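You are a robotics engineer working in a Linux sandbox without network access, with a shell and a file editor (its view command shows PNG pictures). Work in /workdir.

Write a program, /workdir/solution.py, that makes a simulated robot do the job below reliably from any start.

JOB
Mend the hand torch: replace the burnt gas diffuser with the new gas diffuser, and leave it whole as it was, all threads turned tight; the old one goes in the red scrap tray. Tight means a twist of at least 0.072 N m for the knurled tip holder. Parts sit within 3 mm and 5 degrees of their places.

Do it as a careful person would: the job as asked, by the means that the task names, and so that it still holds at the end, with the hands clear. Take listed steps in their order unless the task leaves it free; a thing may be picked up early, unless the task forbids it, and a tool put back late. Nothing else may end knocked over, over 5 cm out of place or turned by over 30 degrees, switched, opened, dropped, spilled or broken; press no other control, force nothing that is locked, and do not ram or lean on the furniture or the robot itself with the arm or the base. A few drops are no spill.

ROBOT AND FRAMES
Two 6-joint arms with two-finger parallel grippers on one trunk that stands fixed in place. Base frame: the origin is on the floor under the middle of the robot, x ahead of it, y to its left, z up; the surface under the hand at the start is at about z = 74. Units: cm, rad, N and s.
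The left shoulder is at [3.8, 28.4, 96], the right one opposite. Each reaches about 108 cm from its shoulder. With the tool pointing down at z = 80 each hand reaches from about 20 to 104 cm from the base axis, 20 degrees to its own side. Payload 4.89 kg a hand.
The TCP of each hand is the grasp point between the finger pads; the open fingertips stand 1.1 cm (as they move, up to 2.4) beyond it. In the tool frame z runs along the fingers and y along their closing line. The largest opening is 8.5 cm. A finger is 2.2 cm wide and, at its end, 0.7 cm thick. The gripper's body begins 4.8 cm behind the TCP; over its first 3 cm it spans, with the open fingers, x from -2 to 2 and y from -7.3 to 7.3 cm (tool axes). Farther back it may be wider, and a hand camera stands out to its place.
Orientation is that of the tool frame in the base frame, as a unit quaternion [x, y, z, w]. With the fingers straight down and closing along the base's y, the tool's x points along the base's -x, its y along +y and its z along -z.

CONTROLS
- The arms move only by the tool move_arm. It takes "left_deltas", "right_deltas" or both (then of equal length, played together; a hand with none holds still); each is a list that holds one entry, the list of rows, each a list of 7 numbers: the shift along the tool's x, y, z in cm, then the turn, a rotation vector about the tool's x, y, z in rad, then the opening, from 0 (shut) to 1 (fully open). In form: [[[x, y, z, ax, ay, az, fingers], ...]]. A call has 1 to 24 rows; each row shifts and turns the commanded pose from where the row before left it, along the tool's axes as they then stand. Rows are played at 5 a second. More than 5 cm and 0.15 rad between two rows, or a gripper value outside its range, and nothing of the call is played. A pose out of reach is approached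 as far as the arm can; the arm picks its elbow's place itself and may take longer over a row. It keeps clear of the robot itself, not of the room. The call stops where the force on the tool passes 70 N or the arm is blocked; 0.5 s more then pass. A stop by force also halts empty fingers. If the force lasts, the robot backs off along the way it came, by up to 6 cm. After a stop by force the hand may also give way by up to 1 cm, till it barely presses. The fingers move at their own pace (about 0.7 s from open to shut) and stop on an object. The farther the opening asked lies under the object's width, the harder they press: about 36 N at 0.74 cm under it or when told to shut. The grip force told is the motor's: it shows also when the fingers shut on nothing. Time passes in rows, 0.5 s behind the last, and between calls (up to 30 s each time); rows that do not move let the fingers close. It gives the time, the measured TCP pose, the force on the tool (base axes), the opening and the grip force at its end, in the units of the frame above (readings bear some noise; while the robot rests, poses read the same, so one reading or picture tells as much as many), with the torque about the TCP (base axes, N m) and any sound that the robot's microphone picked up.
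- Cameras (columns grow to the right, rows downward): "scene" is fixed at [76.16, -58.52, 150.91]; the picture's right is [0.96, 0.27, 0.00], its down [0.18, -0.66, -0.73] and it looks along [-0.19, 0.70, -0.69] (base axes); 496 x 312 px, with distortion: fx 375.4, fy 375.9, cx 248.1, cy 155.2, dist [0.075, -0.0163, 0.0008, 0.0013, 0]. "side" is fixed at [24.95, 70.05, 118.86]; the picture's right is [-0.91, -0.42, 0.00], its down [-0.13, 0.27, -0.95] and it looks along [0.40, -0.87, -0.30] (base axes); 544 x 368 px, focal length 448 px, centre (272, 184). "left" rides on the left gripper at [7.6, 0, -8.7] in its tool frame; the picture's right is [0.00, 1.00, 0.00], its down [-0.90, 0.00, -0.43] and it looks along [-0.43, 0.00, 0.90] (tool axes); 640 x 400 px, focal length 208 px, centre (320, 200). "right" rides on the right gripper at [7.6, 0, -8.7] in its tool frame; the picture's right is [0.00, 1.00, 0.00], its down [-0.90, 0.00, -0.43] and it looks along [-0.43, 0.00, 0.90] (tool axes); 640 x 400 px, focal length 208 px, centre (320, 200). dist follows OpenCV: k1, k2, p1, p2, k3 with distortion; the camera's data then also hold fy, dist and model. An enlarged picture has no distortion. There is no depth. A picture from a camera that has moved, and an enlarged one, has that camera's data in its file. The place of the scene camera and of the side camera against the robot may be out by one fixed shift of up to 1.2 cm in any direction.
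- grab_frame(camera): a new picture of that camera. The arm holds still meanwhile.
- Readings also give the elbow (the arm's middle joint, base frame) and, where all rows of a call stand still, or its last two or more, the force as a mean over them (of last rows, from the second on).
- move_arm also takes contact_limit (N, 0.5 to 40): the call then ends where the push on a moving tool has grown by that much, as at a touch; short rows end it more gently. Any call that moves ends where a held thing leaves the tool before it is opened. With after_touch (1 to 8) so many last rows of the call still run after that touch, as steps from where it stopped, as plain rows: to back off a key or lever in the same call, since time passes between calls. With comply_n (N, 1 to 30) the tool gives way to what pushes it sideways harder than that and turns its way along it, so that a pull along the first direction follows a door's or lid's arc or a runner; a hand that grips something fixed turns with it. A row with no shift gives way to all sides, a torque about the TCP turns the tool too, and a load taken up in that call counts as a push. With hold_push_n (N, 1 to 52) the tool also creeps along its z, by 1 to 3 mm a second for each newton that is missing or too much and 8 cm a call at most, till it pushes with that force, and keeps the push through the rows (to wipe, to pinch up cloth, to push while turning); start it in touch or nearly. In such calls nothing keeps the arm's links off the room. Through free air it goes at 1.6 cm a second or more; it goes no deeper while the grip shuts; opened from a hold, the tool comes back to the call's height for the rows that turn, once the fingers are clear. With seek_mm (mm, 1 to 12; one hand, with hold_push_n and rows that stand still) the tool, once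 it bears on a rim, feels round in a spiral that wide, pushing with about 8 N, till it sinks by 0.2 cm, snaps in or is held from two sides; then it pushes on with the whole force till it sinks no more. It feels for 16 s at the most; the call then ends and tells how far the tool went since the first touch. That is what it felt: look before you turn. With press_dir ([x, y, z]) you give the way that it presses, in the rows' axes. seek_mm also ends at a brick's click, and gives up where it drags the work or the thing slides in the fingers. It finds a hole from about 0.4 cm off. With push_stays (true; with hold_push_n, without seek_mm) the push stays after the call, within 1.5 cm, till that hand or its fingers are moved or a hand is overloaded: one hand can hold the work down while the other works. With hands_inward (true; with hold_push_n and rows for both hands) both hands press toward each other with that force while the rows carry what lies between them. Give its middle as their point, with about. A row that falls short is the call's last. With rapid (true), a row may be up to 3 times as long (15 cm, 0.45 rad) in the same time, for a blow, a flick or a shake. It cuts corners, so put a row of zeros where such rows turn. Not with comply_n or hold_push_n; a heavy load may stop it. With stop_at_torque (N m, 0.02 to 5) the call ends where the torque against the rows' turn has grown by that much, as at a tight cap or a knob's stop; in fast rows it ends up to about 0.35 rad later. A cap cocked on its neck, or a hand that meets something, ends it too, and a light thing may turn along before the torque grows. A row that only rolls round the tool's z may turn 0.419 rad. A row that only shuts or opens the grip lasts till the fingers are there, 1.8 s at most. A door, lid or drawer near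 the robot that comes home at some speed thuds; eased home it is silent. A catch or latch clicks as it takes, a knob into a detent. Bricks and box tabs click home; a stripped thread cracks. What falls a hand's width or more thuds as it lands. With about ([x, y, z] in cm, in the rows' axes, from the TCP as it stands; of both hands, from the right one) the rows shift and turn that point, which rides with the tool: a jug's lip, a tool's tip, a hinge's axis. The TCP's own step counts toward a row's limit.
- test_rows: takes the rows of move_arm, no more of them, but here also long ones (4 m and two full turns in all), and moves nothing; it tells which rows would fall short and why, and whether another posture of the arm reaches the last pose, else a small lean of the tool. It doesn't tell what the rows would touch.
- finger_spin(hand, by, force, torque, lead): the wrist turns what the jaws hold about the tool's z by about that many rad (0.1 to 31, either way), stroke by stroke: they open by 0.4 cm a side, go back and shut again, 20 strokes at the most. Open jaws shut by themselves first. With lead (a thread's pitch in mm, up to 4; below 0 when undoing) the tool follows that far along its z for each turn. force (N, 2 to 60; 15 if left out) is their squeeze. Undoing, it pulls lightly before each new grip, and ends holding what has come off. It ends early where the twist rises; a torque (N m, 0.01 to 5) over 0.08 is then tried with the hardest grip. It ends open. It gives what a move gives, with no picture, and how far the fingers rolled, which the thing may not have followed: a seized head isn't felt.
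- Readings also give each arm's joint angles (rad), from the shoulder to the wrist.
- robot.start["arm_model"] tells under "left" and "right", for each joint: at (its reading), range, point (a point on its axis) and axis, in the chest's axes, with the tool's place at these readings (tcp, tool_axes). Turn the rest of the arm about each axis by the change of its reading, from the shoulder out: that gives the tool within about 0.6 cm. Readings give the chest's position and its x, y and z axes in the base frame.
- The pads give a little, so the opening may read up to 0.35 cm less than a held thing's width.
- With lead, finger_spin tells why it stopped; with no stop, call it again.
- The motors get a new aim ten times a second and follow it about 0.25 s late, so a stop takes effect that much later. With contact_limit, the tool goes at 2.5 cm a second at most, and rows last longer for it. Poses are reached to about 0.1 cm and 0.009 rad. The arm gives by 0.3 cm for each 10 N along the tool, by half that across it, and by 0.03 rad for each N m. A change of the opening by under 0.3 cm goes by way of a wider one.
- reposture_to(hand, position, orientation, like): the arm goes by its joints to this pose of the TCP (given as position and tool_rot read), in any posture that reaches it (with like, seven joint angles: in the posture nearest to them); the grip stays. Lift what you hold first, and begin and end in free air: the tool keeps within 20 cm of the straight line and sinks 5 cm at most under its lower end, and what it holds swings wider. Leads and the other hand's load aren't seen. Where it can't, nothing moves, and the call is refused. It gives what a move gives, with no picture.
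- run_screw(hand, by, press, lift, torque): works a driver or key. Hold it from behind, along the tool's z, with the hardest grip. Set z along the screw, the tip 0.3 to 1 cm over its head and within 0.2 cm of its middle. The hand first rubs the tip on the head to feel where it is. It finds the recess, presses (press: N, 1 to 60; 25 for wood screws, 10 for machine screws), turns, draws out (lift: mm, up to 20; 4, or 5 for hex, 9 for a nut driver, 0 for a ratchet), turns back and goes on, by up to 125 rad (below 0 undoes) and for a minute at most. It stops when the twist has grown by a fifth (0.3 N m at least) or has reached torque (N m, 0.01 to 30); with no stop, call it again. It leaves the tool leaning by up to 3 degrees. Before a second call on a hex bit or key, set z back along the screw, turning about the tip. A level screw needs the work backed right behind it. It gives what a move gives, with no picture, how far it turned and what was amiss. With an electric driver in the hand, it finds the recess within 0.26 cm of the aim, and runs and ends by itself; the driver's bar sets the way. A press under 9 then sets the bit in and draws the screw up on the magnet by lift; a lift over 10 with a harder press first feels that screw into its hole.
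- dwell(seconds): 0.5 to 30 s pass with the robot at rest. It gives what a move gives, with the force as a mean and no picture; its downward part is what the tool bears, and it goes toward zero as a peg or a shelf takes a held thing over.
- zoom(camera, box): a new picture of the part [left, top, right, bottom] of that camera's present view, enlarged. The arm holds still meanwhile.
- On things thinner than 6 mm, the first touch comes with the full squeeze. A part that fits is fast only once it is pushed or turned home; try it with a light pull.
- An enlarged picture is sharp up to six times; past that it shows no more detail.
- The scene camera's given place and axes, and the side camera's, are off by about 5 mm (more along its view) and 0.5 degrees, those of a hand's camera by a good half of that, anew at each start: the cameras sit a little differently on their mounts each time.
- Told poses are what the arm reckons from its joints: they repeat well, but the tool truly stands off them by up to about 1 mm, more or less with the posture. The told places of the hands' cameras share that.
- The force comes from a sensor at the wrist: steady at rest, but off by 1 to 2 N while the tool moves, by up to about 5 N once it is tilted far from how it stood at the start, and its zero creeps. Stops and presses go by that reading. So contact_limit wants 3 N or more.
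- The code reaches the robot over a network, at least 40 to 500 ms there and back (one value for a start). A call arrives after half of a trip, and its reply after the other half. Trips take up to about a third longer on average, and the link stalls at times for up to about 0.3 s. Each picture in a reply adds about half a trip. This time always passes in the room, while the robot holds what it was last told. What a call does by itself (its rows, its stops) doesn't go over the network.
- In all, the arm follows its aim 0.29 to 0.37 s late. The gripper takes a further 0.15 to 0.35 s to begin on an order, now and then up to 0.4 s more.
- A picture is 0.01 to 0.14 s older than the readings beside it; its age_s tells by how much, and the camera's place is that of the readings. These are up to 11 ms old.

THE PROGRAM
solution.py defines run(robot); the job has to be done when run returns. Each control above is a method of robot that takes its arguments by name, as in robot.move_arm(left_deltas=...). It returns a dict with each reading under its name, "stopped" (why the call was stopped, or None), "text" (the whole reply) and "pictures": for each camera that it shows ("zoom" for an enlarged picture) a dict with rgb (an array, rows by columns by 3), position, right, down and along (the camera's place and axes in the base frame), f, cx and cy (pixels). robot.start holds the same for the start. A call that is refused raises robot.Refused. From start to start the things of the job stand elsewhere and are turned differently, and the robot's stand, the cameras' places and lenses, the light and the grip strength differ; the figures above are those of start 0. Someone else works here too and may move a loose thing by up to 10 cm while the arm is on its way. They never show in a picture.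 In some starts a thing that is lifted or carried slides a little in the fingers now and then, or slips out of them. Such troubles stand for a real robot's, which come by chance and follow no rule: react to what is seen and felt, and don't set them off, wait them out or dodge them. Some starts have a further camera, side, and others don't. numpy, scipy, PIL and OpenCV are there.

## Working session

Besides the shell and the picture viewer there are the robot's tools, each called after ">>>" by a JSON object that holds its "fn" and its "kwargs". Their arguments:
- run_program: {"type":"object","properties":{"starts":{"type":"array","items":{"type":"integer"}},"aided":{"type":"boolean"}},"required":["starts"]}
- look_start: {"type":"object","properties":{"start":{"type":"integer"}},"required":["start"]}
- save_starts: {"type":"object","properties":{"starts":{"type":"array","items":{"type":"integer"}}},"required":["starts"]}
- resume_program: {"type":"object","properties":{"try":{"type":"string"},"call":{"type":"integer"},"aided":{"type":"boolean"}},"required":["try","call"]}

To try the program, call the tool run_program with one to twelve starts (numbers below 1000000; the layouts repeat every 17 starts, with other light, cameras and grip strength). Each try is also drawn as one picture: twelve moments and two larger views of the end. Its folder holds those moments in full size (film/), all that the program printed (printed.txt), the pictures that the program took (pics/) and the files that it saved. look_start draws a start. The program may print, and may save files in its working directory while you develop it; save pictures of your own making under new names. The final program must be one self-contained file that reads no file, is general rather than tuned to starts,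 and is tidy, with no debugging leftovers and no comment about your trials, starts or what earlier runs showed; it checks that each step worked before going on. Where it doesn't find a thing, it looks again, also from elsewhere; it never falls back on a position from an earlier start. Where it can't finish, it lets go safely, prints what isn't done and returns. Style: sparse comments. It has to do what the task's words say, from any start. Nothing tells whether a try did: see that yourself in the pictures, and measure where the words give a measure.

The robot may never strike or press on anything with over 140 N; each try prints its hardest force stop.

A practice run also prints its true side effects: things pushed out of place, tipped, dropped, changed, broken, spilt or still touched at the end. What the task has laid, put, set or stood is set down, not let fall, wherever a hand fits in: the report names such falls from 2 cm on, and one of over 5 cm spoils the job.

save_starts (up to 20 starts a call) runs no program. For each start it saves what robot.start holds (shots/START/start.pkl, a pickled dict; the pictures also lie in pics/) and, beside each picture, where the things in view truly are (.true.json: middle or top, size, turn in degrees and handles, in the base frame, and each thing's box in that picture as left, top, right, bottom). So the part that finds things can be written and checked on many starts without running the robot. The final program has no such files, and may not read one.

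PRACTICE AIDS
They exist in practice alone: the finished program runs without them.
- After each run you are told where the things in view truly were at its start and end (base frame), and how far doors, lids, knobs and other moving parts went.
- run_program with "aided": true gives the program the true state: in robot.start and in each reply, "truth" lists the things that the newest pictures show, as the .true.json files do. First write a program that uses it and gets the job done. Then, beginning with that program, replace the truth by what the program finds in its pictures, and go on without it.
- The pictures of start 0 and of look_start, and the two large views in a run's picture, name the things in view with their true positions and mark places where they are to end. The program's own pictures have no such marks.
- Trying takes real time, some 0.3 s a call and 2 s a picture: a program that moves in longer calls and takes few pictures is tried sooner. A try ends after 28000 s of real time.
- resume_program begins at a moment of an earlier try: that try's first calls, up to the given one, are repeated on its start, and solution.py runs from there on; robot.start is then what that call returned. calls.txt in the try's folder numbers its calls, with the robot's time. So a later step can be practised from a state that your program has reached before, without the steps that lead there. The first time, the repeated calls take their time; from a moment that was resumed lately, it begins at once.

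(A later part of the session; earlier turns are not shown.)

```bash
cd /workdir/dev; cat src/f_plan.py src/g_hand.py
```

```text
# ---------------------------------------------------------------- choosing grasps

PITCH_RANGE = (-0.8, 0.97)  # for setting down; below 0 the camera hangs under the hand
APPROACH = 6.0


@dataclass
class Grasp:
    """How to take a part, and which way up it can be set down afterwards."""
    stance: Stance
    width: float
    opening: float
    retreat: np.ndarray
    up: np.ndarray
    stands: bool
    score: float


def pitch_for(up):
    """The pitch at which a direction of the tool frame points upward."""
    return float(np.arctan2(up[0], -up[2]))


def depth_below_middle(part, axis, up):
    rise = min(abs(axis @ up), 1.0)
    return rise * part.length / 2 + np.sqrt(1 - rise ** 2) * part.radius


def place_pads(solids, part, pose, axes, up, width, opening, endwise):
    """The TCP at which the pads cover most of the grip and reach below nothing, with that cover."""
    if endwise:
        zone = part.middle(pose) + np.outer(np.linspace(-0.4, 0.4, 9), axes[:, 2])
    else:
        zone = pose.at(np.linspace(*part.grip, 15))
    centre, tip = zone.mean(axis=0), fingertip(width)
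    offsets = np.array(list(product(np.arange(-10, 11) * 0.1, [0], tip - np.arange(-6, 40) * 0.05)))
    local = (zone - centre) @ axes + offsets[:, None]
    covered = (np.abs(local[..., 0]) < 0.95) & (local[..., 2] < tip - 0.1) & (local[..., 2] > tip - 3.5)
    cover = covered.mean(axis=1) * distance(zone[0], zone[-1])
    corners = np.array(list(product((-1.1, 0, 1.1), np.outer((-1, 1), (width / 2, opening / 2 + 0.75)).flat, [tip])))
    corners = centre + (corners - offsets[:, None]) @ axes.T
    over_next_floor = (corners - part.middle(pose)) @ (axes @ up) + depth_below_middle(part, pose.axis @ axes, up)
    free = (gaps(solids, corners).min(axis=1) > 0.15) & (over_next_floor.min(axis=1) > 0.05 + 0.2 * (abs(up[0]) < 0.1))
    best = np.argmax(free * (1 + cover - 0.1 * distance(offsets, [0, 0, tip - 1.6])))
    return centre - axes @ offsets[best], cover[best] * free[best]


def grasp_directions(part, pose):
    """(yaw, pitch, endwise) for the ways in which the fingers can close on a part."""
    pitches = (0, 0.2, -0.2, 0.4, -0.4, 0.62, -0.62, 0.79, -0.79, 0.95, -0.95)
    if abs(pose.axis[2]) > 0.97:
        return product(np.radians(range(-165, 196, 15)), pitches, [False])
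    along = np.arctan2(pose.axis[1], pose.axis[0])
    return [(along + k * np.pi / 2, pitch, k % 2 == 1) for k in range(-4, 5) for pitch in pitches]


def attitudes(part, held_axis, tool_up):
    """(merit, up in the tool frame, whether it then stands) for the ways to set a held part down."""
    across = unit(np.cross(held_axis, [0, 1, 0])) if abs(held_axis[1]) < 0.5 else tool_up
    ways = [(2, across, False), (2, -across, False), (0, -held_axis, False), (5, held_axis, True)]
    ways = [way for way in ways if abs(way[1][1]) < 0.5 and PITCH_RANGE[0] < pitch_for(way[1]) < PITCH_RANGE[1]]
    return [(0, up, stands) for _, up, stands in ways] if part is BURNT else ways


def plan_grasp(space, part, pose, yaw_now):
    """The best free grasp, or None. From the top is best, then one that lets the part be stood up."""
    near = [solid for solid in space.solids if gaps([solid], part.middle(pose)) < 7]
    options = []
    for yaw, pitch, endwise in grasp_directions(part, pose):
        stance = Stance(part.middle(pose), yaw, pitch)
        if space.reaches(stance):
            for merit, up, stands in attitudes(part, pose.axis @ stance.axes, stance.axes[2]):
                merit += 2 * (stands and abs(up[0]) < 0.1) - 1.5 * endwise
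                merit -= 0.5 * abs(pitch) + 0.5 * abs(pitch_for(up)) + 0.1 * abs(yaw - yaw_now)
                options.append((merit, stance, endwise, up, stands))
    best = None
    for merit, stance, endwise, up, stands in sorted(options, key=lambda option: -option[0]):
        if best and merit + 1.7 < best.score:
            break
        width = part.length if endwise else part.width
        for spare in (1.6, 0.7):
            opening = min(width + spare, FULL_OPENING)
            position, cover = place_pads(near, part, pose, stance.axes, up, width, opening, endwise)
            stance = Stance(position, stance.yaw, stance.pitch)
            balls = np.vstack([hand_balls(opening), hand_balls(width)])
            if cover < 0.4 or space.clearance([stance], balls) < 0.1:
                continue
            room, retreat = max(((space.clearance([stance.moved(way * d) for d in (0, 1, 2, 3, 4.5, APPROACH)], balls), way)
                                 for way in (UP, -stance.axes[:, 2])), key=lambda item: item[0])
            aside = space.beside.clearance([stance], balls)
            score = merit + 0.6 * min(aside, 1.5) + 0.5 * min(cover, 1.2) + 0.2 * (spare > 1)
            if room >= 0.1 and (best is None or score > best.score):
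                best = Grasp(stance, width, opening, retreat, up, stands, score)
    return best


# ---------------------------------------------------------------- moving an arm

class Hand:
    """One arm with its gripper and camera. It knows which part it holds, and how."""

    def __init__(self, robot, side):
        self.robot, self.side, self.reply = robot, side, robot.start
        self.opening = FULL_OPENING
        self.part = self.width = None
        self.held = self.up = None  # in the tool frame: the part's pose, and what is up when it is set down
        self.mount, self.gain = np.zeros(6), None

    def read(self, name):
        return np.array(self.reply[f"{self.side}_{name}"])

    @property
    def axes(self):
        return Rotation.from_quat(self.read("tool_rot")).as_matrix()

    @property
    def stance(self):
        axes, joints = self.axes, self.read("joint angles")
        yaw = np.arctan2(-axes[0, 1], axes[1, 1])
        wound = (joints[0] - joints[6]) * (1 if self.side == "right" else -1)
        yaw += 2 * np.pi * np.round((wound - yaw) / (2 * np.pi))
        return Stance(self.read("position"), yaw, np.arctan2(axes[2, 0], -axes[2, 2]))

    @property
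    def load(self):
        """The held part's pose in the base frame."""
        return Pose(self.read("position") + self.axes @ self.held.foot, self.axes @ self.held.axis)

    def balls(self):
        if self.part:
            return np.vstack([hand_balls(self.width), part_balls(self.part, self.held)])
        return hand_balls(self.opening)

    def solids(self):
        """The two fingers and the palm, which hide a part of every picture."""
        aside, tip = self.opening / 2 + 1.8, fingertip(self.opening)
        boxes = [([0, side * aside, tip - 3.5], [1.2, 1.8, 3.5]) for side in (-1, 1)] + [([0, 0, -6], [2, 8, 2])]
        return [Solid(self.read("position") + self.axes @ centre, self.axes, np.array(half)) for centre, half in boxes]

    def row(self, shift=(0, 0, 0), spin=(0, 0, 0)):
        return [float(value) for value in (*shift, *spin, self.opening / FULL_OPENING)]

    def play(self, rows, **options):
        """Play rows; False if something stopped them."""
        for first in range(0, len(rows), 24):
            self.reply = self.robot.move_arm(**{f"{self.side}_deltas": [rows[first:first + 24]]}, **options)
            stopped = self.reply["stopped"]
            if self.part and ("left the tool" in (stopped or "") or self.read("opening") < self.width - 0.5):
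                name, self.part = self.part.name, None
                raise Mishap(f"the {name} slipped out of the fingers")
            if stopped:
                return False
        return True

    def follow(self, corners, step=3.5, **options):
        rows, last, axes = [], self.stance, self.axes
        for corner in corners:
            for stance in last.toward(corner, step):
                rows.append(self.row((stance.position - last.position) @ axes,
                                     Rotation.from_matrix(axes.T @ stance.axes).as_rotvec()))
                last, axes = stance, stance.axes
            rows.append(self.row())
        return self.play(rows, **options)

    def go(self, corners, tolerance=0.3):
        """Move through free air and come to rest at the last corner."""
        goal = corners[-1]
        for _ in range(4):
            if not self.follow(corners):
                raise Mishap("the hand met something")
            tip_error = distance(self.read("position") + 3 * self.axes[:, 2], goal.position + 3 * goal.axes[:, 2])
            error = max(tip_error, 2 * Rotation.from_matrix(self.axes.T @ goal.axes).magnitude())
            if error < tolerance:
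                return
            corners = [goal]
        if error > 0.5:
            raise Mishap("the hand did not reach its aim")

    def feel(self, shift, step=0.4, force=5.0):
        """Move slowly by a shift in the base frame; True if the hand touched something on the way."""
        count = int(np.linalg.norm(shift) / step) + 1
        return not self.play([self.row(shift @ self.axes / count)] * count, contact_limit=force)

    def set_opening(self, opening):
        if abs(opening - self.opening) > 0.01 or abs(opening - self.read("opening")) > 0.3:
            self.opening = opening
            self.play([self.row()])

    def grip(self, part, pose, width, up=-UP):
        """Close on a part; False if what the fingers meet is not as wide as it should be."""
        self.opening = width - 0.85
        self.play([self.row()])
        if abs(self.read("opening") - width) > 0.17 + 0.03 * width or self.read("grasp_force") < 5:
            return False
        middle, axis = (part.middle(pose) - self.read("position")) @ self.axes * [1, 0, 1], pose.axis @ self.axes
        self.part, self.width, self.up = part, width, up
        self.held = Pose(middle - part.length / 2 * axis, axis)
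        return True

    def release(self, opening):
        self.part = None
        self.set_opening(min(opening, FULL_OPENING))

    def spin(self, **options):
        """Turn what is between the jaws; why the fingers stopped, if they did."""
        self.part = None
        self.reply = self.robot.finger_spin(hand=self.side, force=20, **options)
        self.opening = min(float(self.read("opening")), FULL_OPENING)
        return self.reply["stopped"] or ""

    def picture(self):
        return View(self.robot.grab_frame(camera=self.side)["pictures"][self.side], self.mount, self.gain)

    def close_up(self, point, span):
        """An enlarged picture of span cm round a point."""
        x, y, z = ((point - self.read("position")) @ self.axes - CAMERA) @ CAMERA_AXES
        height = int(np.clip(208 * span / z, 70, 400)) // 5 * 5
        width = height * 8 // 5
        left = int(np.clip(320 + 208 * x / z - width / 2, 0, 640 - width))
        top = int(np.clip(200 + 208 * y / z - height / 2, 0, 400 - height))
        reply = self.robot.zoom(camera=self.side, box=[left, top, left + width, top + height])
        return View(reply["pictures"]["zoom"], self.mount, self.gain)
```

```bash
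cd /workdir/dev; cat src/h_bench.py
```

```text
# ---------------------------------------------------------------- looking over the bench

class Bench:
    """What is known of the things on the bench, and the ways to look for them."""

    FURNITURE = {"cradle": (CRADLE, cradle_solids), "tray": (TRAY, tray_solids),
                 "peg plate": (PEG_PLATE, peg_plate_solids), "leaflet": (LEAFLET, leaflet_solids)}

    def __init__(self, robot, hand):
        self.hand = hand
        self.shoulder = np.add(robot.start["chest position"], robot.start["arm_model"][hand.side]["point"][0])
        self.level, self.corners = BENCH_Z, ROOM
        self.places = {}
        self.poses = {}
        self.views = []

    def solids(self, but=()):
        """The bench top, the fence along its right edge, and the things that stand on it."""
        top = Place(self.level * UP, 0)
        solids = [block(top, 0, 200, -200, 200, -10, 0), block(top, 0, 200, -200, self.corners[0, 1] + 1, 0, 200)]
        for name, place in self.places.items():
            solids += self.FURNITURE[name][1](place) if name not in but else []
        for part, pose in self.poses.items():
            solids += part_solids(part, pose) if part not in but else []
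        return solids

    def space(self, but=()):
        return Space(self.solids(but), self.shoulder)

    def torch(self, height):
        """The point of the torch head's axis at a height over the bench."""
        return self.places["cradle"].to_base(height * UP)

    def local(self, name, point):
        place = self.places[name]
        return (point - place.origin) @ turn(place.yaw * UP)

    def covers(self, name, point, u0, u1, w):
        if name not in self.places:
            return False
        u, across, _ = self.local(name, point)
        return u0 < u < u1 and abs(across) < w

    def on_top(self, points, margin):
        low, high = self.corners
        return ((points[..., :2] > low + margin) & (points[..., :2] < high - margin)).all(axis=-1)

    def floor_under(self, point):
        tops = [0.6 * self.covers("cradle", point, -4, 19, 4), 0.8 * self.covers("peg plate", point, -9, 9, 2.5),
                0.4 * self.covers("tray", point, -6, 6, 4.5)]
        return np.array([point[0], point[1], self.level + max(tops)])

    def travel(self, goal, tolerance=0.3):
        self.hand.go(self.space().route(self.hand.stance, goal, self.hand.balls()), tolerance)

    def place_furniture(self, views, names):
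        """Update the places of those things that the views show well; their names."""
        found = []
        for name in names:
            place, score = find_place(views, self.FURNITURE[name][0], self.level)
            if score > 0.5:
                self.places[name] = place
                found.append(name)
        return found

    def look(self):
        """A full picture; loose furniture that it shows elsewhere gets its new place."""
        view = self.hand.picture()
        self.views = self.views[-2:] + [view]
        for name in ("tray", "peg plate", "leaflet"):
            place, score = find_place([view], self.FURNITURE[name][0], self.level)
            if score > 0.75 and (name not in self.places or distance(place.origin, self.places[name].origin) > 1.5):
                self.places[name] = place
        return view

    def lookout(self, x, y):
        """A stance high over the bench, about x and y from the torch head."""
        stances = [Stance(self.torch(32) + [x - back, y, 0]) for back in range(0, 30, 2)]
        return next(filter(self.space().reaches, stances), stances[-1])

    def lookouts(self, near):
        """All the lookouts, beginning with the one that best sees a point."""
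        stances = [self.lookout(x, y) for x, y in product((-16, 3), (-20, -2, 16))]
        return sorted(stances, key=lambda stance: distance(stance.position, near + [3, -4, 0]))

    def survey(self, start_views):
        """Find the furniture, and the torch head precisely."""
        views = list(start_views)
        for spot in ([55, -20, 112], [70, 0, 112], [50, 15, 112], None):
            if "cradle" in self.place_furniture(views, self.FURNITURE):
                break
            if spot is None:
                raise GiveUp("the torch was not found")
            self.travel(Stance(np.array(spot, float)))
            views = [self.hand.picture()]
        self.hand.gain = views[-1].gain
        self.views = []
        for x, y in ((-12, -16), (0, -6), (-6, 12)):
            self.travel(self.lookout(x, y))
            self.views.append(self.hand.picture())
        mouth = self.calibrate()
        self.level = mouth[2] - MOUTH_HEIGHT
        for view in self.views:
            view.set_mount(self.hand.mount)
        self.corners = bench_corners(self.views, self.level)
        self.place_furniture(self.views, self.FURNITURE)
        self.places["cradle"].origin = mouth - MOUTH_HEIGHT * UP

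    def calibrate(self):
        """Look at the shroud's mouth from all round, to fix both its place and the camera's mount."""
        guess, sights = self.torch(MOUTH_HEIGHT), []
        for yaw, pitch, *offset in ((0, 0, 0, 0, 12), (0, 0, 4, 6, 6), (0, 0, 4, -6, 6), (0, -0.6, 0, 0, 6),
                                    (-1.57, -0.3, 0, 0, 6), (-1.57, 0.4, 0, 0, 6), (1.57, 0, 0, 0, 6), (0, 0, 0, 0, 6)):
            stance = Stance(guess, yaw, pitch)
            stance = stance.moved(-stance.axes @ offset)
            if self.space().fits(stance, self.hand.balls(), 1):
                self.travel(stance)
                view = self.hand.close_up(guess, 6)
                rim = mouth_rim(view, guess)
                if rim is not None:
                    sights.append((view, rim))
                    guess = view.on_level(rim, guess[2]).mean(axis=0)
        if len(sights) < 5:
            raise Mishap("the shroud's mouth was not seen well")
        mouth, mount, misfit = solve_mount(sights, guess)
        if misfit > 0.05:
            raise Mishap("the views of the shroud's mouth disagree")
        self.hand.mount = mount
        return mouth

    def viewpoint(self, part, point, views):
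        """The nearest free stance with a clear view of a point, from another side than the views had."""
        now, space, options = self.hand.stance, self.space(but=[part]), []
        for yaw, x, y, height in product(np.arange(-3, 4) * 0.8, (1.5, 8), (-7, 0, 7), (11, 17, 25, 33)):
            stance = Stance(point, yaw)
            stance = stance.moved(-stance.axes @ [x, y, height + part.length / 2])
            eye = stance.position + stance.axes @ CAMERA
            if all(distance(unit(eye - point), unit(view.eye - point)) > 0.38 for view in views):
                options.append((height + x / 2 + 0.25 * distance(stance.position, now.position) + 3 * abs(yaw - now.yaw)
                                + 2 * abs(yaw), stance, eye))
        options.sort(key=lambda option: option[0])
        for margin, (_, stance, eye) in product((1.5, 0.5, -0.3), options):
            if in_sight(space.solids, eye, point, margin) and self.space().fits(stance, self.hand.balls(), 1.6):
                return stance
        return None

    def measure(self, part, spot):
        """The pose of a part that rests near a spot, from two close looks; None if it is not there."""
        point, views, matches = spot + 1.2 * UP, [], []
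        while len(views) < 2 or (len(views) < 4 and matches[0][0] > 0.6):
            stance = self.viewpoint(part, point, views)
            if stance is None:
                break
            self.travel(stance)
            views.append(self.hand.close_up(point, 5 + 1.3 * part.length))
            if not matches:
                matches = identify(views[0], part, spot, 1.5 + 0.2 * part.length)
                if matches[0][0] < 0.35:
                    break
                point = part.middle(matches[0][1])
                continue
            pair = [views[0], views[-1]]
            score, pose = triangulate(pair, part, [pose for _, pose in matches[:3]])
            middle = part.middle(pose)
            if score > 0.55 and middle[2] > self.floor_under(middle)[2] + 0.6 * part.radius:
                if abs(pose.axis[2]) > 0.995:
                    axis = np.sign(pose.axis[2]) * UP
                    pose = Pose(middle - part.length / 2 * axis, axis)
                return right_way_up(pair, part, pose) if part is NEW else pose
        return None

    def spots(self, view, part):
        """The places where a full picture may show a part, likeliest first."""
        things = self.solids(but=[part])[2:]
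        solids = [solid for solid in things if solid.centre[2] > self.level + 0.5] + self.hand.solids()
        points = likely_points(view, part, self.level, solids + things[:1] * (part in (NEW, SHROUD)))
        behind = view.on_level(view.project(points), self.level)
        return [self.floor_under(point) for point in points[self.on_top(behind, 2)]][:6]

    def search(self, part, near):
        """Look for a part from one lookout after another, and last on the cradle's pale plate."""
        tried = []
        for stance in self.lookouts(near):
            self.travel(stance)
            view, likely = self.look(), []
            for spot in self.spots(view, part):
                if all(distance(spot, other) > 1.5 for other in tried):
                    close = self.hand.close_up(spot + UP, 5 + 1.3 * part.length)
                    likely.append(identify(close, part, spot, 1.5 + 0.3 * part.length)[0])
                    if likely[-1][0] > 0.7:
                        break
            for score, pose in sorted(likely, key=lambda item: -item[0]):
                if score > 0.4:
                    tried.append(self.floor_under(part.middle(pose)))
                    pose = self.measure(part, tried[-1])
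                    if pose:
                        return pose
        for u, w in product((-2, 1.5, 5, 8.5, 12), (-2, 2)):
            pose = self.measure(part, self.places["cradle"].to_base([u, w, 0.6]))
            if pose:
                return pose
        return None

    def locate(self, part, near):
        """The present pose of a loose part; where it was last seen comes first."""
        pose = None
        if part in self.poses:
            near = part.middle(self.poses[part])
            pose = self.measure(part, self.floor_under(near))
        if pose is None:
            self.poses.pop(part, None)
            pose = self.search(part, near)
        if pose is None:
            raise Mishap(f"the {part.name} was not found")
        self.poses[part] = pose
        return pose

    def free_spots(self, near):
        """Bare places on the bench with room round them; near ones that are in view now come first."""
        self.look()
        points = np.array(list(product(np.arange(36, 86, 2.0), np.arange(-36, 22, 2.0), [self.level])))
        patch = points[:, None] + np.vstack([circle(radius, count=12) for radius in (1, 2, 3.5, 5)])
        bare = np.array([view.sample(view.mask("bench"), patch) > 0.5 for view in self.views])
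        room = gaps(self.space().beside.solids, points + 2 * UP)
        cost = distance(points[:, :2], near[:2]) + 3 * np.maximum(11 - room, 0) + 20 * ~bare[-1].all(axis=1)
        usable = bare.any(axis=0).all(axis=1) & (room > 5) & self.on_top(points, 12)
        return [points[k] for k in np.argsort(cost) if usable[k]]
```

```bash
cd /workdir/dev; cat src/i_job.py; cat debug.py; cat lib.py ed.py t_run.py
```

```text
# ---------------------------------------------------------------- the job

class Job:
    def __init__(self, robot):
        self.robot = robot
        self.hand, self.idle_hand = Hand(robot, "right"), Hand(robot, "left")
        self.bench = Bench(robot, self.hand)
        self.near_torch = {SHROUD, HOLDER, BURNT}  # the parts that are on the torch or may have fallen back on it

    def steps(self):
        return [("find the torch", self.prepare),
                ("find the new gas diffuser", lambda: self.bench.locate(NEW, self.bench.torch(0) - [0, 10, 0])),
                ("take off the gas shroud", lambda: self.remove(SHROUD)),
                ("unscrew the tip holder", lambda: self.remove(HOLDER)),
                ("put the burnt gas diffuser in the scrap tray", self.scrap),
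                ("fit the new gas diffuser", self.fit_diffuser),
                ("screw the tip holder on tight", self.fit_holder),
                ("press the gas shroud on", self.fit_shroud),
                ("check the scrap tray", self.scrap)]

    def attempt(self, step):
        for _ in range(7):
            try:
                return step()
            except (Mishap, self.robot.Refused, ValueError, IndexError, cv2.error) as trouble:
                print(f"Trouble: {trouble}.")
                self.back_off()
        raise GiveUp("a step failed too often")

    def back_off(self):
        hand = self.hand
        try:
            if not hand.part:
                hand.set_opening(min(max(hand.opening, hand.read("opening")) + 1.5, FULL_OPENING))
            if hand.stance.position[2] < self.bench.level + MOUTH_HEIGHT + 8:
                hand.feel(-APPROACH * hand.axes[:, 2], 0.5, 15)
        except Mishap as trouble:
            print(f"Trouble: {trouble}.")

    def prepare(self):
        self.idle_hand.go([Stance(np.array([48.0, 45.0, 118.0]))], 1.0)
        self.bench.survey(View(self.robot.start["pictures"][side]) for side in ("left", "right"))

    # ------------------------------------------------------------ loose parts

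    def pick_up(self, part):
        hand, bench = self.hand, self.bench
        pose = bench.locate(part, hand.stance.position)
        space = bench.space(but=[part])
        space.solids = [s for s in space.solids if distance(s.centre[:2], part.middle(pose)[:2]) > 0.5 or s.radius == 0]
        grasp = plan_grasp(space, part, pose, hand.stance.yaw)
        if grasp is None:
            raise Mishap(f"the fingers find no room round the {part.name}")
        hand.set_opening(grasp.opening)
        bench.travel(grasp.stance.moved(APPROACH * grasp.retreat), 0.05)
        view = hand.close_up(part.middle(pose), 3 + part.length)
        if in_sight(space.solids, view.eye, part.middle(pose), 1.0):
            if likeness(view, part, refine([view], part, pose)) < 0.25:
                raise Mishap(f"the {part.name} is no longer where it was")
        hand.feel(grasp.stance.position - hand.stance.position, 0.5)
        if distance(hand.stance.position, grasp.stance.position) > 0.3:
            raise Mishap(f"the fingers touched something by the {part.name}")
        if not hand.grip(part, pose, grasp.width, grasp.up):
            raise Mishap(f"the fingers missed the {part.name}")
        del bench.poses[part]
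        hand.follow([hand.stance.moved(APPROACH * grasp.retreat)], 1.5)

    def check_grip(self):
        """See how the held part sits in the fingers now."""
        hand, part = self.hand, self.hand.part
        view = hand.close_up(part.middle(hand.load), 2.5 + 0.8 * part.length)
        seen = fit_held(view, part, hand.load, hand.axes)
        if edge_support(view, part, seen) > 0.4:
            before = hand.held.axis
            hand.held = Pose((seen.foot - hand.read("position")) @ hand.axes, seen.axis @ hand.axes)
            hand.up = turn(np.cross(before, hand.held.axis)) @ hand.up

    def stance_over(self, point, yaw):
        """The stance in which the held part rests on a point, the right way up."""
        part, held, up = self.hand.part, self.hand.held, self.hand.up
        stance = Stance(np.zeros(3), yaw, pitch_for(up))
        middle = point + depth_below_middle(part, held.axis, up) * UP
        return stance.moved(middle - stance.axes @ part.middle(held))

    def lower(self, point, yaw):
        """Set the held part down on a point and draw back."""
        hand, bench, part = self.hand, self.bench, self.hand.part
        bench.travel(self.stance_over(point, yaw).moved(3 * UP))
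        self.check_grip()
        goal = self.stance_over(point, yaw)
        hand.go([goal.moved(1.2 * UP)], 0.1)
        touched = hand.feel(-1.5 * UP, 0.25) or hand.feel(-0.6 * UP, 0.2)
        if not touched or hand.stance.position[2] > goal.position[2] + 0.6:
            raise Mishap(f"the {part.name} did not come to rest where it should")
        bench.poses[part] = hand.load
        hand.release(hand.width + 1.4)
        hand.go([hand.stance.moved(APPROACH * unit(UP - hand.axes[:, 2]))])

    def set_aside(self):
        """Set the held part down on a bare place from which it can be taken up well."""
        hand, bench = self.hand, self.bench
        points = bench.free_spots(hand.stance.position)
        space, balls = bench.space(), hand_balls(hand.width + 1.4)
        yaws = sorted(np.arange(-6, 8) * 0.4, key=lambda yaw: abs(yaw) + 0.3 * abs(yaw - hand.stance.yaw))
        for point, yaw in product(points[:150], yaws):
            stance = self.stance_over(point, yaw)
            stances = [stance, stance.moved(APPROACH * unit(UP - stance.axes[:, 2]))]
            if (space.beside.clearance(stances, balls) > 2.5
                    and space.fits(stance.moved(0.4 * UP), balls, 0)):
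                pose = stance.to_base(hand.held)
                again = plan_grasp(space, hand.part, pose, yaw)
                if again and (again.stands or pose.axis[2] < -0.9):
                    return self.lower(point, yaw)
        raise Mishap(f"there is no bare place for the {hand.part.name}")

    def fetch(self, part):
        """End with the part held from its top, standing it up first if need be."""
        for _ in range(4):
            if not self.hand.part:
                self.pick_up(part)
            if self.hand.held.axis[2] < -0.95:
                return
            self.set_aside()
        raise Mishap(f"the {part.name} could not be taken from its top")

    # ------------------------------------------------------------ at the torch

    def grip_on_torch(self, part, lifted=0.0):
        """Close the fingers where the part belongs; whether it is there."""
        hand, bench = self.hand, self.bench
        pose = Pose(bench.torch(part.seat + lifted), UP)
        goal = Stance(pose.at(part.grip[0] + fingertip(part.width)))
        hand.set_opening(part.width + 1.6)
        if distance(hand.stance.position[:2], goal.position[:2]) > 0.5:
            bench.travel(Stance(bench.torch(MOUTH_HEIGHT + 4)))
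        hand.go([goal.at_height(hand.stance.position[2])], 0.04)
        hand.feel(goal.position - hand.stance.position, 0.5)
        if distance(hand.stance.position, goal.position) > 0.4:
            raise Mishap("the fingers touched something on the torch")
        hand.go([goal], 0.04)
        if hand.grip(part, pose, part.width):
            return True
        hand.set_opening(part.width + 1.6)
        self.rise()
        return False

    def rise(self):
        """Go straight up till the fingers and what they hold are clear of the torch."""
        hand = self.hand
        below = max(2.4, hand.held.foot[2] if hand.part else 0)
        hand.follow([hand.stance.at_height(self.bench.torch(MOUTH_HEIGHT + 2 + below)[2])], 2.0)

    def unscrew(self):
        hand = self.hand
        held = hand.held
        for _ in range(4):
            if "come off" in hand.spin(by=-31, lead=-1.25):
                break
        if not hand.grip(HOLDER, hand.stance.to_base(held), HOLDER.width):
            raise Mishap("the tip holder is not in the fingers")
        if hand.feel(1.2 * UP, 0.15, 8):
            hand.release(HOLDER.width + 1.6)
            raise Mishap("the tip holder is still on its thread")

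    def take_off(self, part):
        """End with the part in the hand, from the torch or from where it has fallen."""
        if self.hand.part:
            return
        if part in self.near_torch and self.grip_on_torch(part):
            if part is HOLDER:
                self.unscrew()
            elif self.hand.feel(1.2 * UP, 0.2, 30 if part is SHROUD else 10) and part is BURNT:
                self.hand.release(part.width + 1.6)
                raise Mishap(f"the {part.name} is stuck")
            self.rise()
        else:
            self.near_torch.discard(part)
            self.pick_up(part)

    def remove(self, part):
        if part not in self.bench.poses:
            self.take_off(part)
            self.set_aside()
        self.near_torch.discard(part)

    def find_tray(self):
        """Look at the tray from over it, till it is seen where it was thought to be."""
        bench = self.bench
        lookouts = bench.lookouts(bench.places.get("tray", bench.places["cradle"]).origin)
        for _ in range(4):
            before = bench.places.get("tray")
            if before:
                bench.travel(Stance(before.to_base([0, 0, 20]) - [4, 0, 0]))
            if before and bench.place_furniture([self.hand.picture()], ["tray"]):
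                if distance(before.origin, bench.places["tray"].origin) < 1.5:
                    return
            else:
                bench.travel(lookouts.pop(0))
                bench.place_furniture([self.hand.picture()], ["tray"])
        raise Mishap("the scrap tray was not found")

    def scrap(self):
        hand, bench = self.hand, self.bench
        if BURNT not in bench.poses or not self.in_tray():
            self.take_off(BURNT)
            self.find_tray()
            space, balls = bench.space(), hand_balls(hand.width + 1.4)
            point = bench.places["tray"].to_base([0, 0, 0.4])
            stances = filter(space.reaches, (self.stance_over(point + UP, yaw) for yaw in np.arange(-6, 8) * 0.4))
            best = max(stances, key=lambda stance: min(space.clearance([stance], balls), 1.0) - 0.1 * abs(stance.yaw))
            self.lower(point, best.yaw)
            self.near_torch.discard(BURNT)
            if not self.in_tray():
                raise Mishap("the burnt gas diffuser is not in the tray")

    def in_tray(self):
        self.find_tray()
        pose = self.bench.locate(BURNT, self.bench.places["tray"].origin)
        return self.bench.covers("tray", BURNT.middle(pose), -5.2, 5.2, 3.7)

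    def slide_on(self, part, entry, depth):
        """Bring a part over the torch and lower it till its foot is near the height depth."""
        hand, bench = self.hand, self.bench
        self.fetch(part)
        hand.up = hand.held.axis
        self.near_torch.add(part)
        bench.travel(self.stance_over(bench.torch(MOUTH_HEIGHT + 2), 0))
        hand.go([self.stance_over(bench.torch(entry + 1.5), 0)])
        self.check_grip()
        hand.go([self.stance_over(bench.torch(entry + 0.6), 0)], 0.03)

        def left_to_go():
            return hand.load.foot[2] - bench.torch(depth)[2]

        hand.feel(-(left_to_go() + 0.2) * UP, 0.25)
        for _ in range(3):
            if left_to_go() < 0.25:
                return
            hand.play([hand.row()] * 2, hold_push_n=10, seek_mm=4, press_dir=list(-UP @ hand.axes))
        if left_to_go() > 0.25:
            hand.follow([self.stance_over(bench.torch(entry + 1.5), 0)], 1.0)
            raise Mishap(f"the {part.name} did not go on")

    def is_on_torch(self, part, lifted=0.0):
        return not self.hand.part and part in self.near_torch and self.grip_on_torch(part, lifted)

    def fit_diffuser(self):
        if not self.is_on_torch(NEW):
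            self.slide_on(NEW, STUD_TOP, NEW.seat)
        self.hand.release(NEW.width + 1.6)
        self.rise()
        self.confirm(NEW)

    def fit_holder(self):
        hand = self.hand
        if not self.is_on_torch(HOLDER, 0.4):
            self.slide_on(HOLDER, STUD_TOP, HOLDER.seat + 0.5)
            hand.release(HOLDER.width + 1.6)
            if not self.grip_on_torch(HOLDER, 0.5):
                raise Mishap("the tip holder fell off the stud")
        for _ in range(4):
            if "torque" in hand.spin(by=31, lead=1.25, torque=0.11):
                break
        else:
            raise Mishap("the tip holder does not come tight")
        hand.release(HOLDER.width + 1.6)
        self.rise()
        self.confirm(HOLDER)

    def fit_shroud(self):
        hand = self.hand
        if not self.is_on_torch(SHROUD):
            self.slide_on(SHROUD, HOLDER.seat + HOLDER.length, SHROUD.seat + 0.4)
        hand.play([hand.row()] * 5, hold_push_n=20)
        hand.release(SHROUD.width + 1.6)
        self.rise()
        self.confirm(SHROUD)

    def confirm(self, part):
        """See from two sides that a part sits in its place on the torch."""
        bench, views = self.bench, []
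        seated = Pose(bench.torch(part.seat), UP)
        self.hand.set_opening(FULL_OPENING)
        for side in (-5, 5):
            bench.travel(Stance(bench.torch(MOUTH_HEIGHT + 4.5) + [-3, side, 0]))
            views.append(self.hand.close_up(part.middle(seated), 2.5 + 0.8 * part.length))
        fits = [fit_edges(views, part, Pose(seated.at(rise), UP), np.diag([0.03, 0.03, 0.3]), [], (0.15, 0.08, 0.06))
                for rise in (0, 0.3, 0.6)]
        support, pose = max(((np.mean([edge_support(view, part, fit) for view in views]), fit) for fit in fits),
                            key=lambda item: item[0])
        if support < 0.45 or abs(pose.foot[2] - seated.foot[2]) > 0.2:
            raise Mishap(f"the {part.name} does not sit in its place")

    def leave(self):
        hand = self.hand
        try:
            if hand.part:
                self.attempt(lambda: hand.part and self.set_aside())
            self.bench.travel(Stance(np.array([48.0, -22.0, 112.0])))
        except (Mishap, GiveUp, self.robot.Refused) as trouble:
            print(f"The hand could not be drawn clear: {trouble}.")


def run(robot):
    job = Job(robot)
    steps = job.steps()
    try:
        while steps:
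            job.attempt(steps[0][1])
            steps.pop(0)
        print("The torch is mended.")
    except GiveUp as reason:
        print(f"Stopped, as {reason}. Not done: {'; '.join(name for name, _ in steps)}.")
    job.leave()


# ======== development instrumentation ========
import time as _time, pickle as _pickle
np.set_printoptions(precision=2, suppress=True, linewidth=220)
_S = dict(t=0., n=0, truth={}, pics=0)
_NAMES = {SHROUD: 'gas shroud', HOLDER: 'knurled tip holder', BURNT: 'burnt gas diffuser', NEW: 'new gas diffuser'}
def _log(*a): print(f"[{_S['t']:.0f} #{_S['n']}]", *a)
class _Spy:
    def __init__(s, r): s._r = r; s.start = r.start; s.Refused = r.Refused
    def __getattr__(s, k):
        f = getattr(s._r, k)
        def g(**kw):
            r = f(**kw); _S['n'] += 1; _S['t'] = r.get('time_s', _S['t'])
            for t in r.get('truth', []) or []: _S['truth'][t['name']] = t
            heard = [l for l in r['text'].split('\n') if l.startswith('heard')]
            opts = {a: b for a, b in kw.items() if 'deltas' not in a and a != 'press_dir'}
            if k not in ('zoom', 'grab_frame') and (r['stopped'] or heard or k != 'move_arm' or 'hold_push_n' in kw or _S.get('verbose')):
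                extra = {a: r[a] for a in r if not a.startswith(('left', 'right', 'chest', 'stopped in')) and a not in ('text', 'stopped', 'pictures', 'truth', 'time_s', 'heard')}
                _log('    ', k, opts, 'p', np.array(r['right_position']), 'F', np.array(r['right_ft_force']), 'M', np.array(r['right_moment']), 'o', r['right_opening'], (r['stopped'] or '').replace('the force on the tool changed by as much as was asked', 'touch').split('; the commanded')[0][-90:], heard, extra)
            return r
        return g
def _save(name, view, part=None, pose=None):
    im = np.ascontiguousarray(np.clip(view.rgb, 0, 255).astype(np.uint8)[:, :, ::-1])
    if pose is not None:
        for p in view.outline(part, pose)[1]:
            if abs(p).max() < 5000: cv2.circle(im, tuple(np.round(p * 16).astype(int)), 18, (255, 0, 255), -1, cv2.LINE_AA, 4)
    cv2.imwrite(f"d{_S['n']:03d}_{name}.jpg", im, [1, 85])
def _wrap(owner, name, after=None, before=None):
    f = owner[name] if isinstance(owner, dict) else getattr(owner, name)
    def g(*a, **k):
        if before: before(*a, **k)
        r = f(*a, **k)
        if after: after(r, *a, **k)
        return r
    if isinstance(owner, dict): owner[name] = g
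    else: setattr(owner, name, g)
_G = globals()
def _tr(part):
    t = _S['truth'].get(_NAMES[part]); return (np.array(t['centre']), t['tilt']) if t else ''
_wrap(Bench, 'look', lambda r, b: _log('  look', {n: (*p.origin[:2].round(1).tolist(), round(np.degrees(p.yaw))) for n, p in b.places.items()}))
_wrap(_G, 'solve_mount', lambda r, s, g: _log('mount', len(s), r[0], r[1][:3], r[1][3:] * 1000, round(r[2], 3)))
_wrap(_G, 'identify', lambda r, v, part, spot, *a: (_log('  identify', part.name, spot, round(r[0][0], 2), part.middle(r[0][1]), r[0][1].axis), _save('id', v, part, r[0][1])))
_wrap(_G, 'triangulate', lambda r, v, part, *a: (_log(' triangulate', part.name, round(r[0], 2), part.middle(r[1]), r[1].axis, 'truth', _tr(part)), _save('tri', v[1], part, r[1])))
_wrap(_G, 'fit_held', lambda r, v, part, pose, ax: (_log(' held', part.name, round(edge_support(v, part, r), 2), 'prior', round(edge_support(v, part, pose), 2), 'truth', _tr(part), 'seen', part.middle(r), 'shift', (part.middle(r) - part.middle(pose)) @ ax, 'axis', r.axis @ ax, 'was', pose.axis @ ax), _save('held', v, part, r)))
_wrap(_G, 'find_place', lambda r, v, pat, l: len(v) > 1 and _log('  place', [n for n, f in Bench.FURNITURE.items() if f[0] is pat][0], r[0].origin, round(np.degrees(r[0].yaw)), round(r[1], 2)))
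_wrap(Hand, 'grip', lambda r, h, part, pose, w, *a: _log(' grip', part.name, r, h.read('opening'), h.read('grasp_force'), 'at', h.stance.position, round(h.stance.yaw, 2), round(h.stance.pitch, 2), 'held', h.held.foot if r else ''))
_wrap(Hand, 'release', before=lambda h, o: _log(' release', h.part and (h.part.name, h.load.foot, h.load.axis), 'F', h.read('ft_force')))
_wrap(Bench, 'locate', lambda r, b, part, near: _log('located', part.name, part.middle(r), r.axis))
def _conf(r, views, part, start, shifts, swings, *a):
    if len(swings) == 0 and len(views) == 2: _log('  confirm', part.name, r.foot, [round(edge_support(v, part, r), 2) for v in views]); _save('conf', views[0], part, r)
_wrap(_G, 'fit_edges', _conf)
_wrap(Job, 'lower', before=lambda j, p, y: _log(' lower at', p, round(y, 2)))
_wrap(Job, 'attempt', before=lambda j, s: _log('STEP', s.__name__))
_run = run
def run(robot):
    t0 = _time.process_time()
    for t in robot.start.get('truth', []) or []: _S['truth'][t['name']] = t
    _run(_Spy(robot))
    _log('cpu', round(_time.process_time() - t0))
import glob, os
for _f in sorted(glob.glob(os.path.join(os.path.dirname(os.path.abspath(__file__)),'src','*.py'))):
    exec(compile(open(_f).read(), _f, 'exec'), globals())
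def draw(v,part,pose,im=None,col=(255,0,255)):
    im=np.ascontiguousarray(np.clip(v.rgb,0,255).astype(np.uint8)[:,:,::-1]) if im is None else im
    for p in v.outline(part,pose)[1]:
        if abs(p).max()<5000: cv2.circle(im,tuple(np.round(p*16).astype(int)),20,col,-1,cv2.LINE_AA,4)
    return im
PARTS={'gas shroud':SHROUD,'knurled tip holder':HOLDER,'burnt gas diffuser':BURNT,'new gas diffuser':NEW}
def sub(f, a, b, n=1):
    p='/workdir/dev/src/'+f; s=open(p).read(); assert s.count(a)>=1, (f,a)
    assert n!=1 or s.count(a)==1, (f,a,s.count(a))
    open(p,'w').write(s.replace(a,b))
from lib import *
import json
def pic(run,name):
    d=json.load(open(f'/workdir/runs/{run}/pics/{name}.json')); d['rgb']=cv2.imread(f'/workdir/runs/{run}/pics/{name}.png')[:,:,::-1]
    return d
np.set_printoptions(precision=2, suppress=True, linewidth=200)
```

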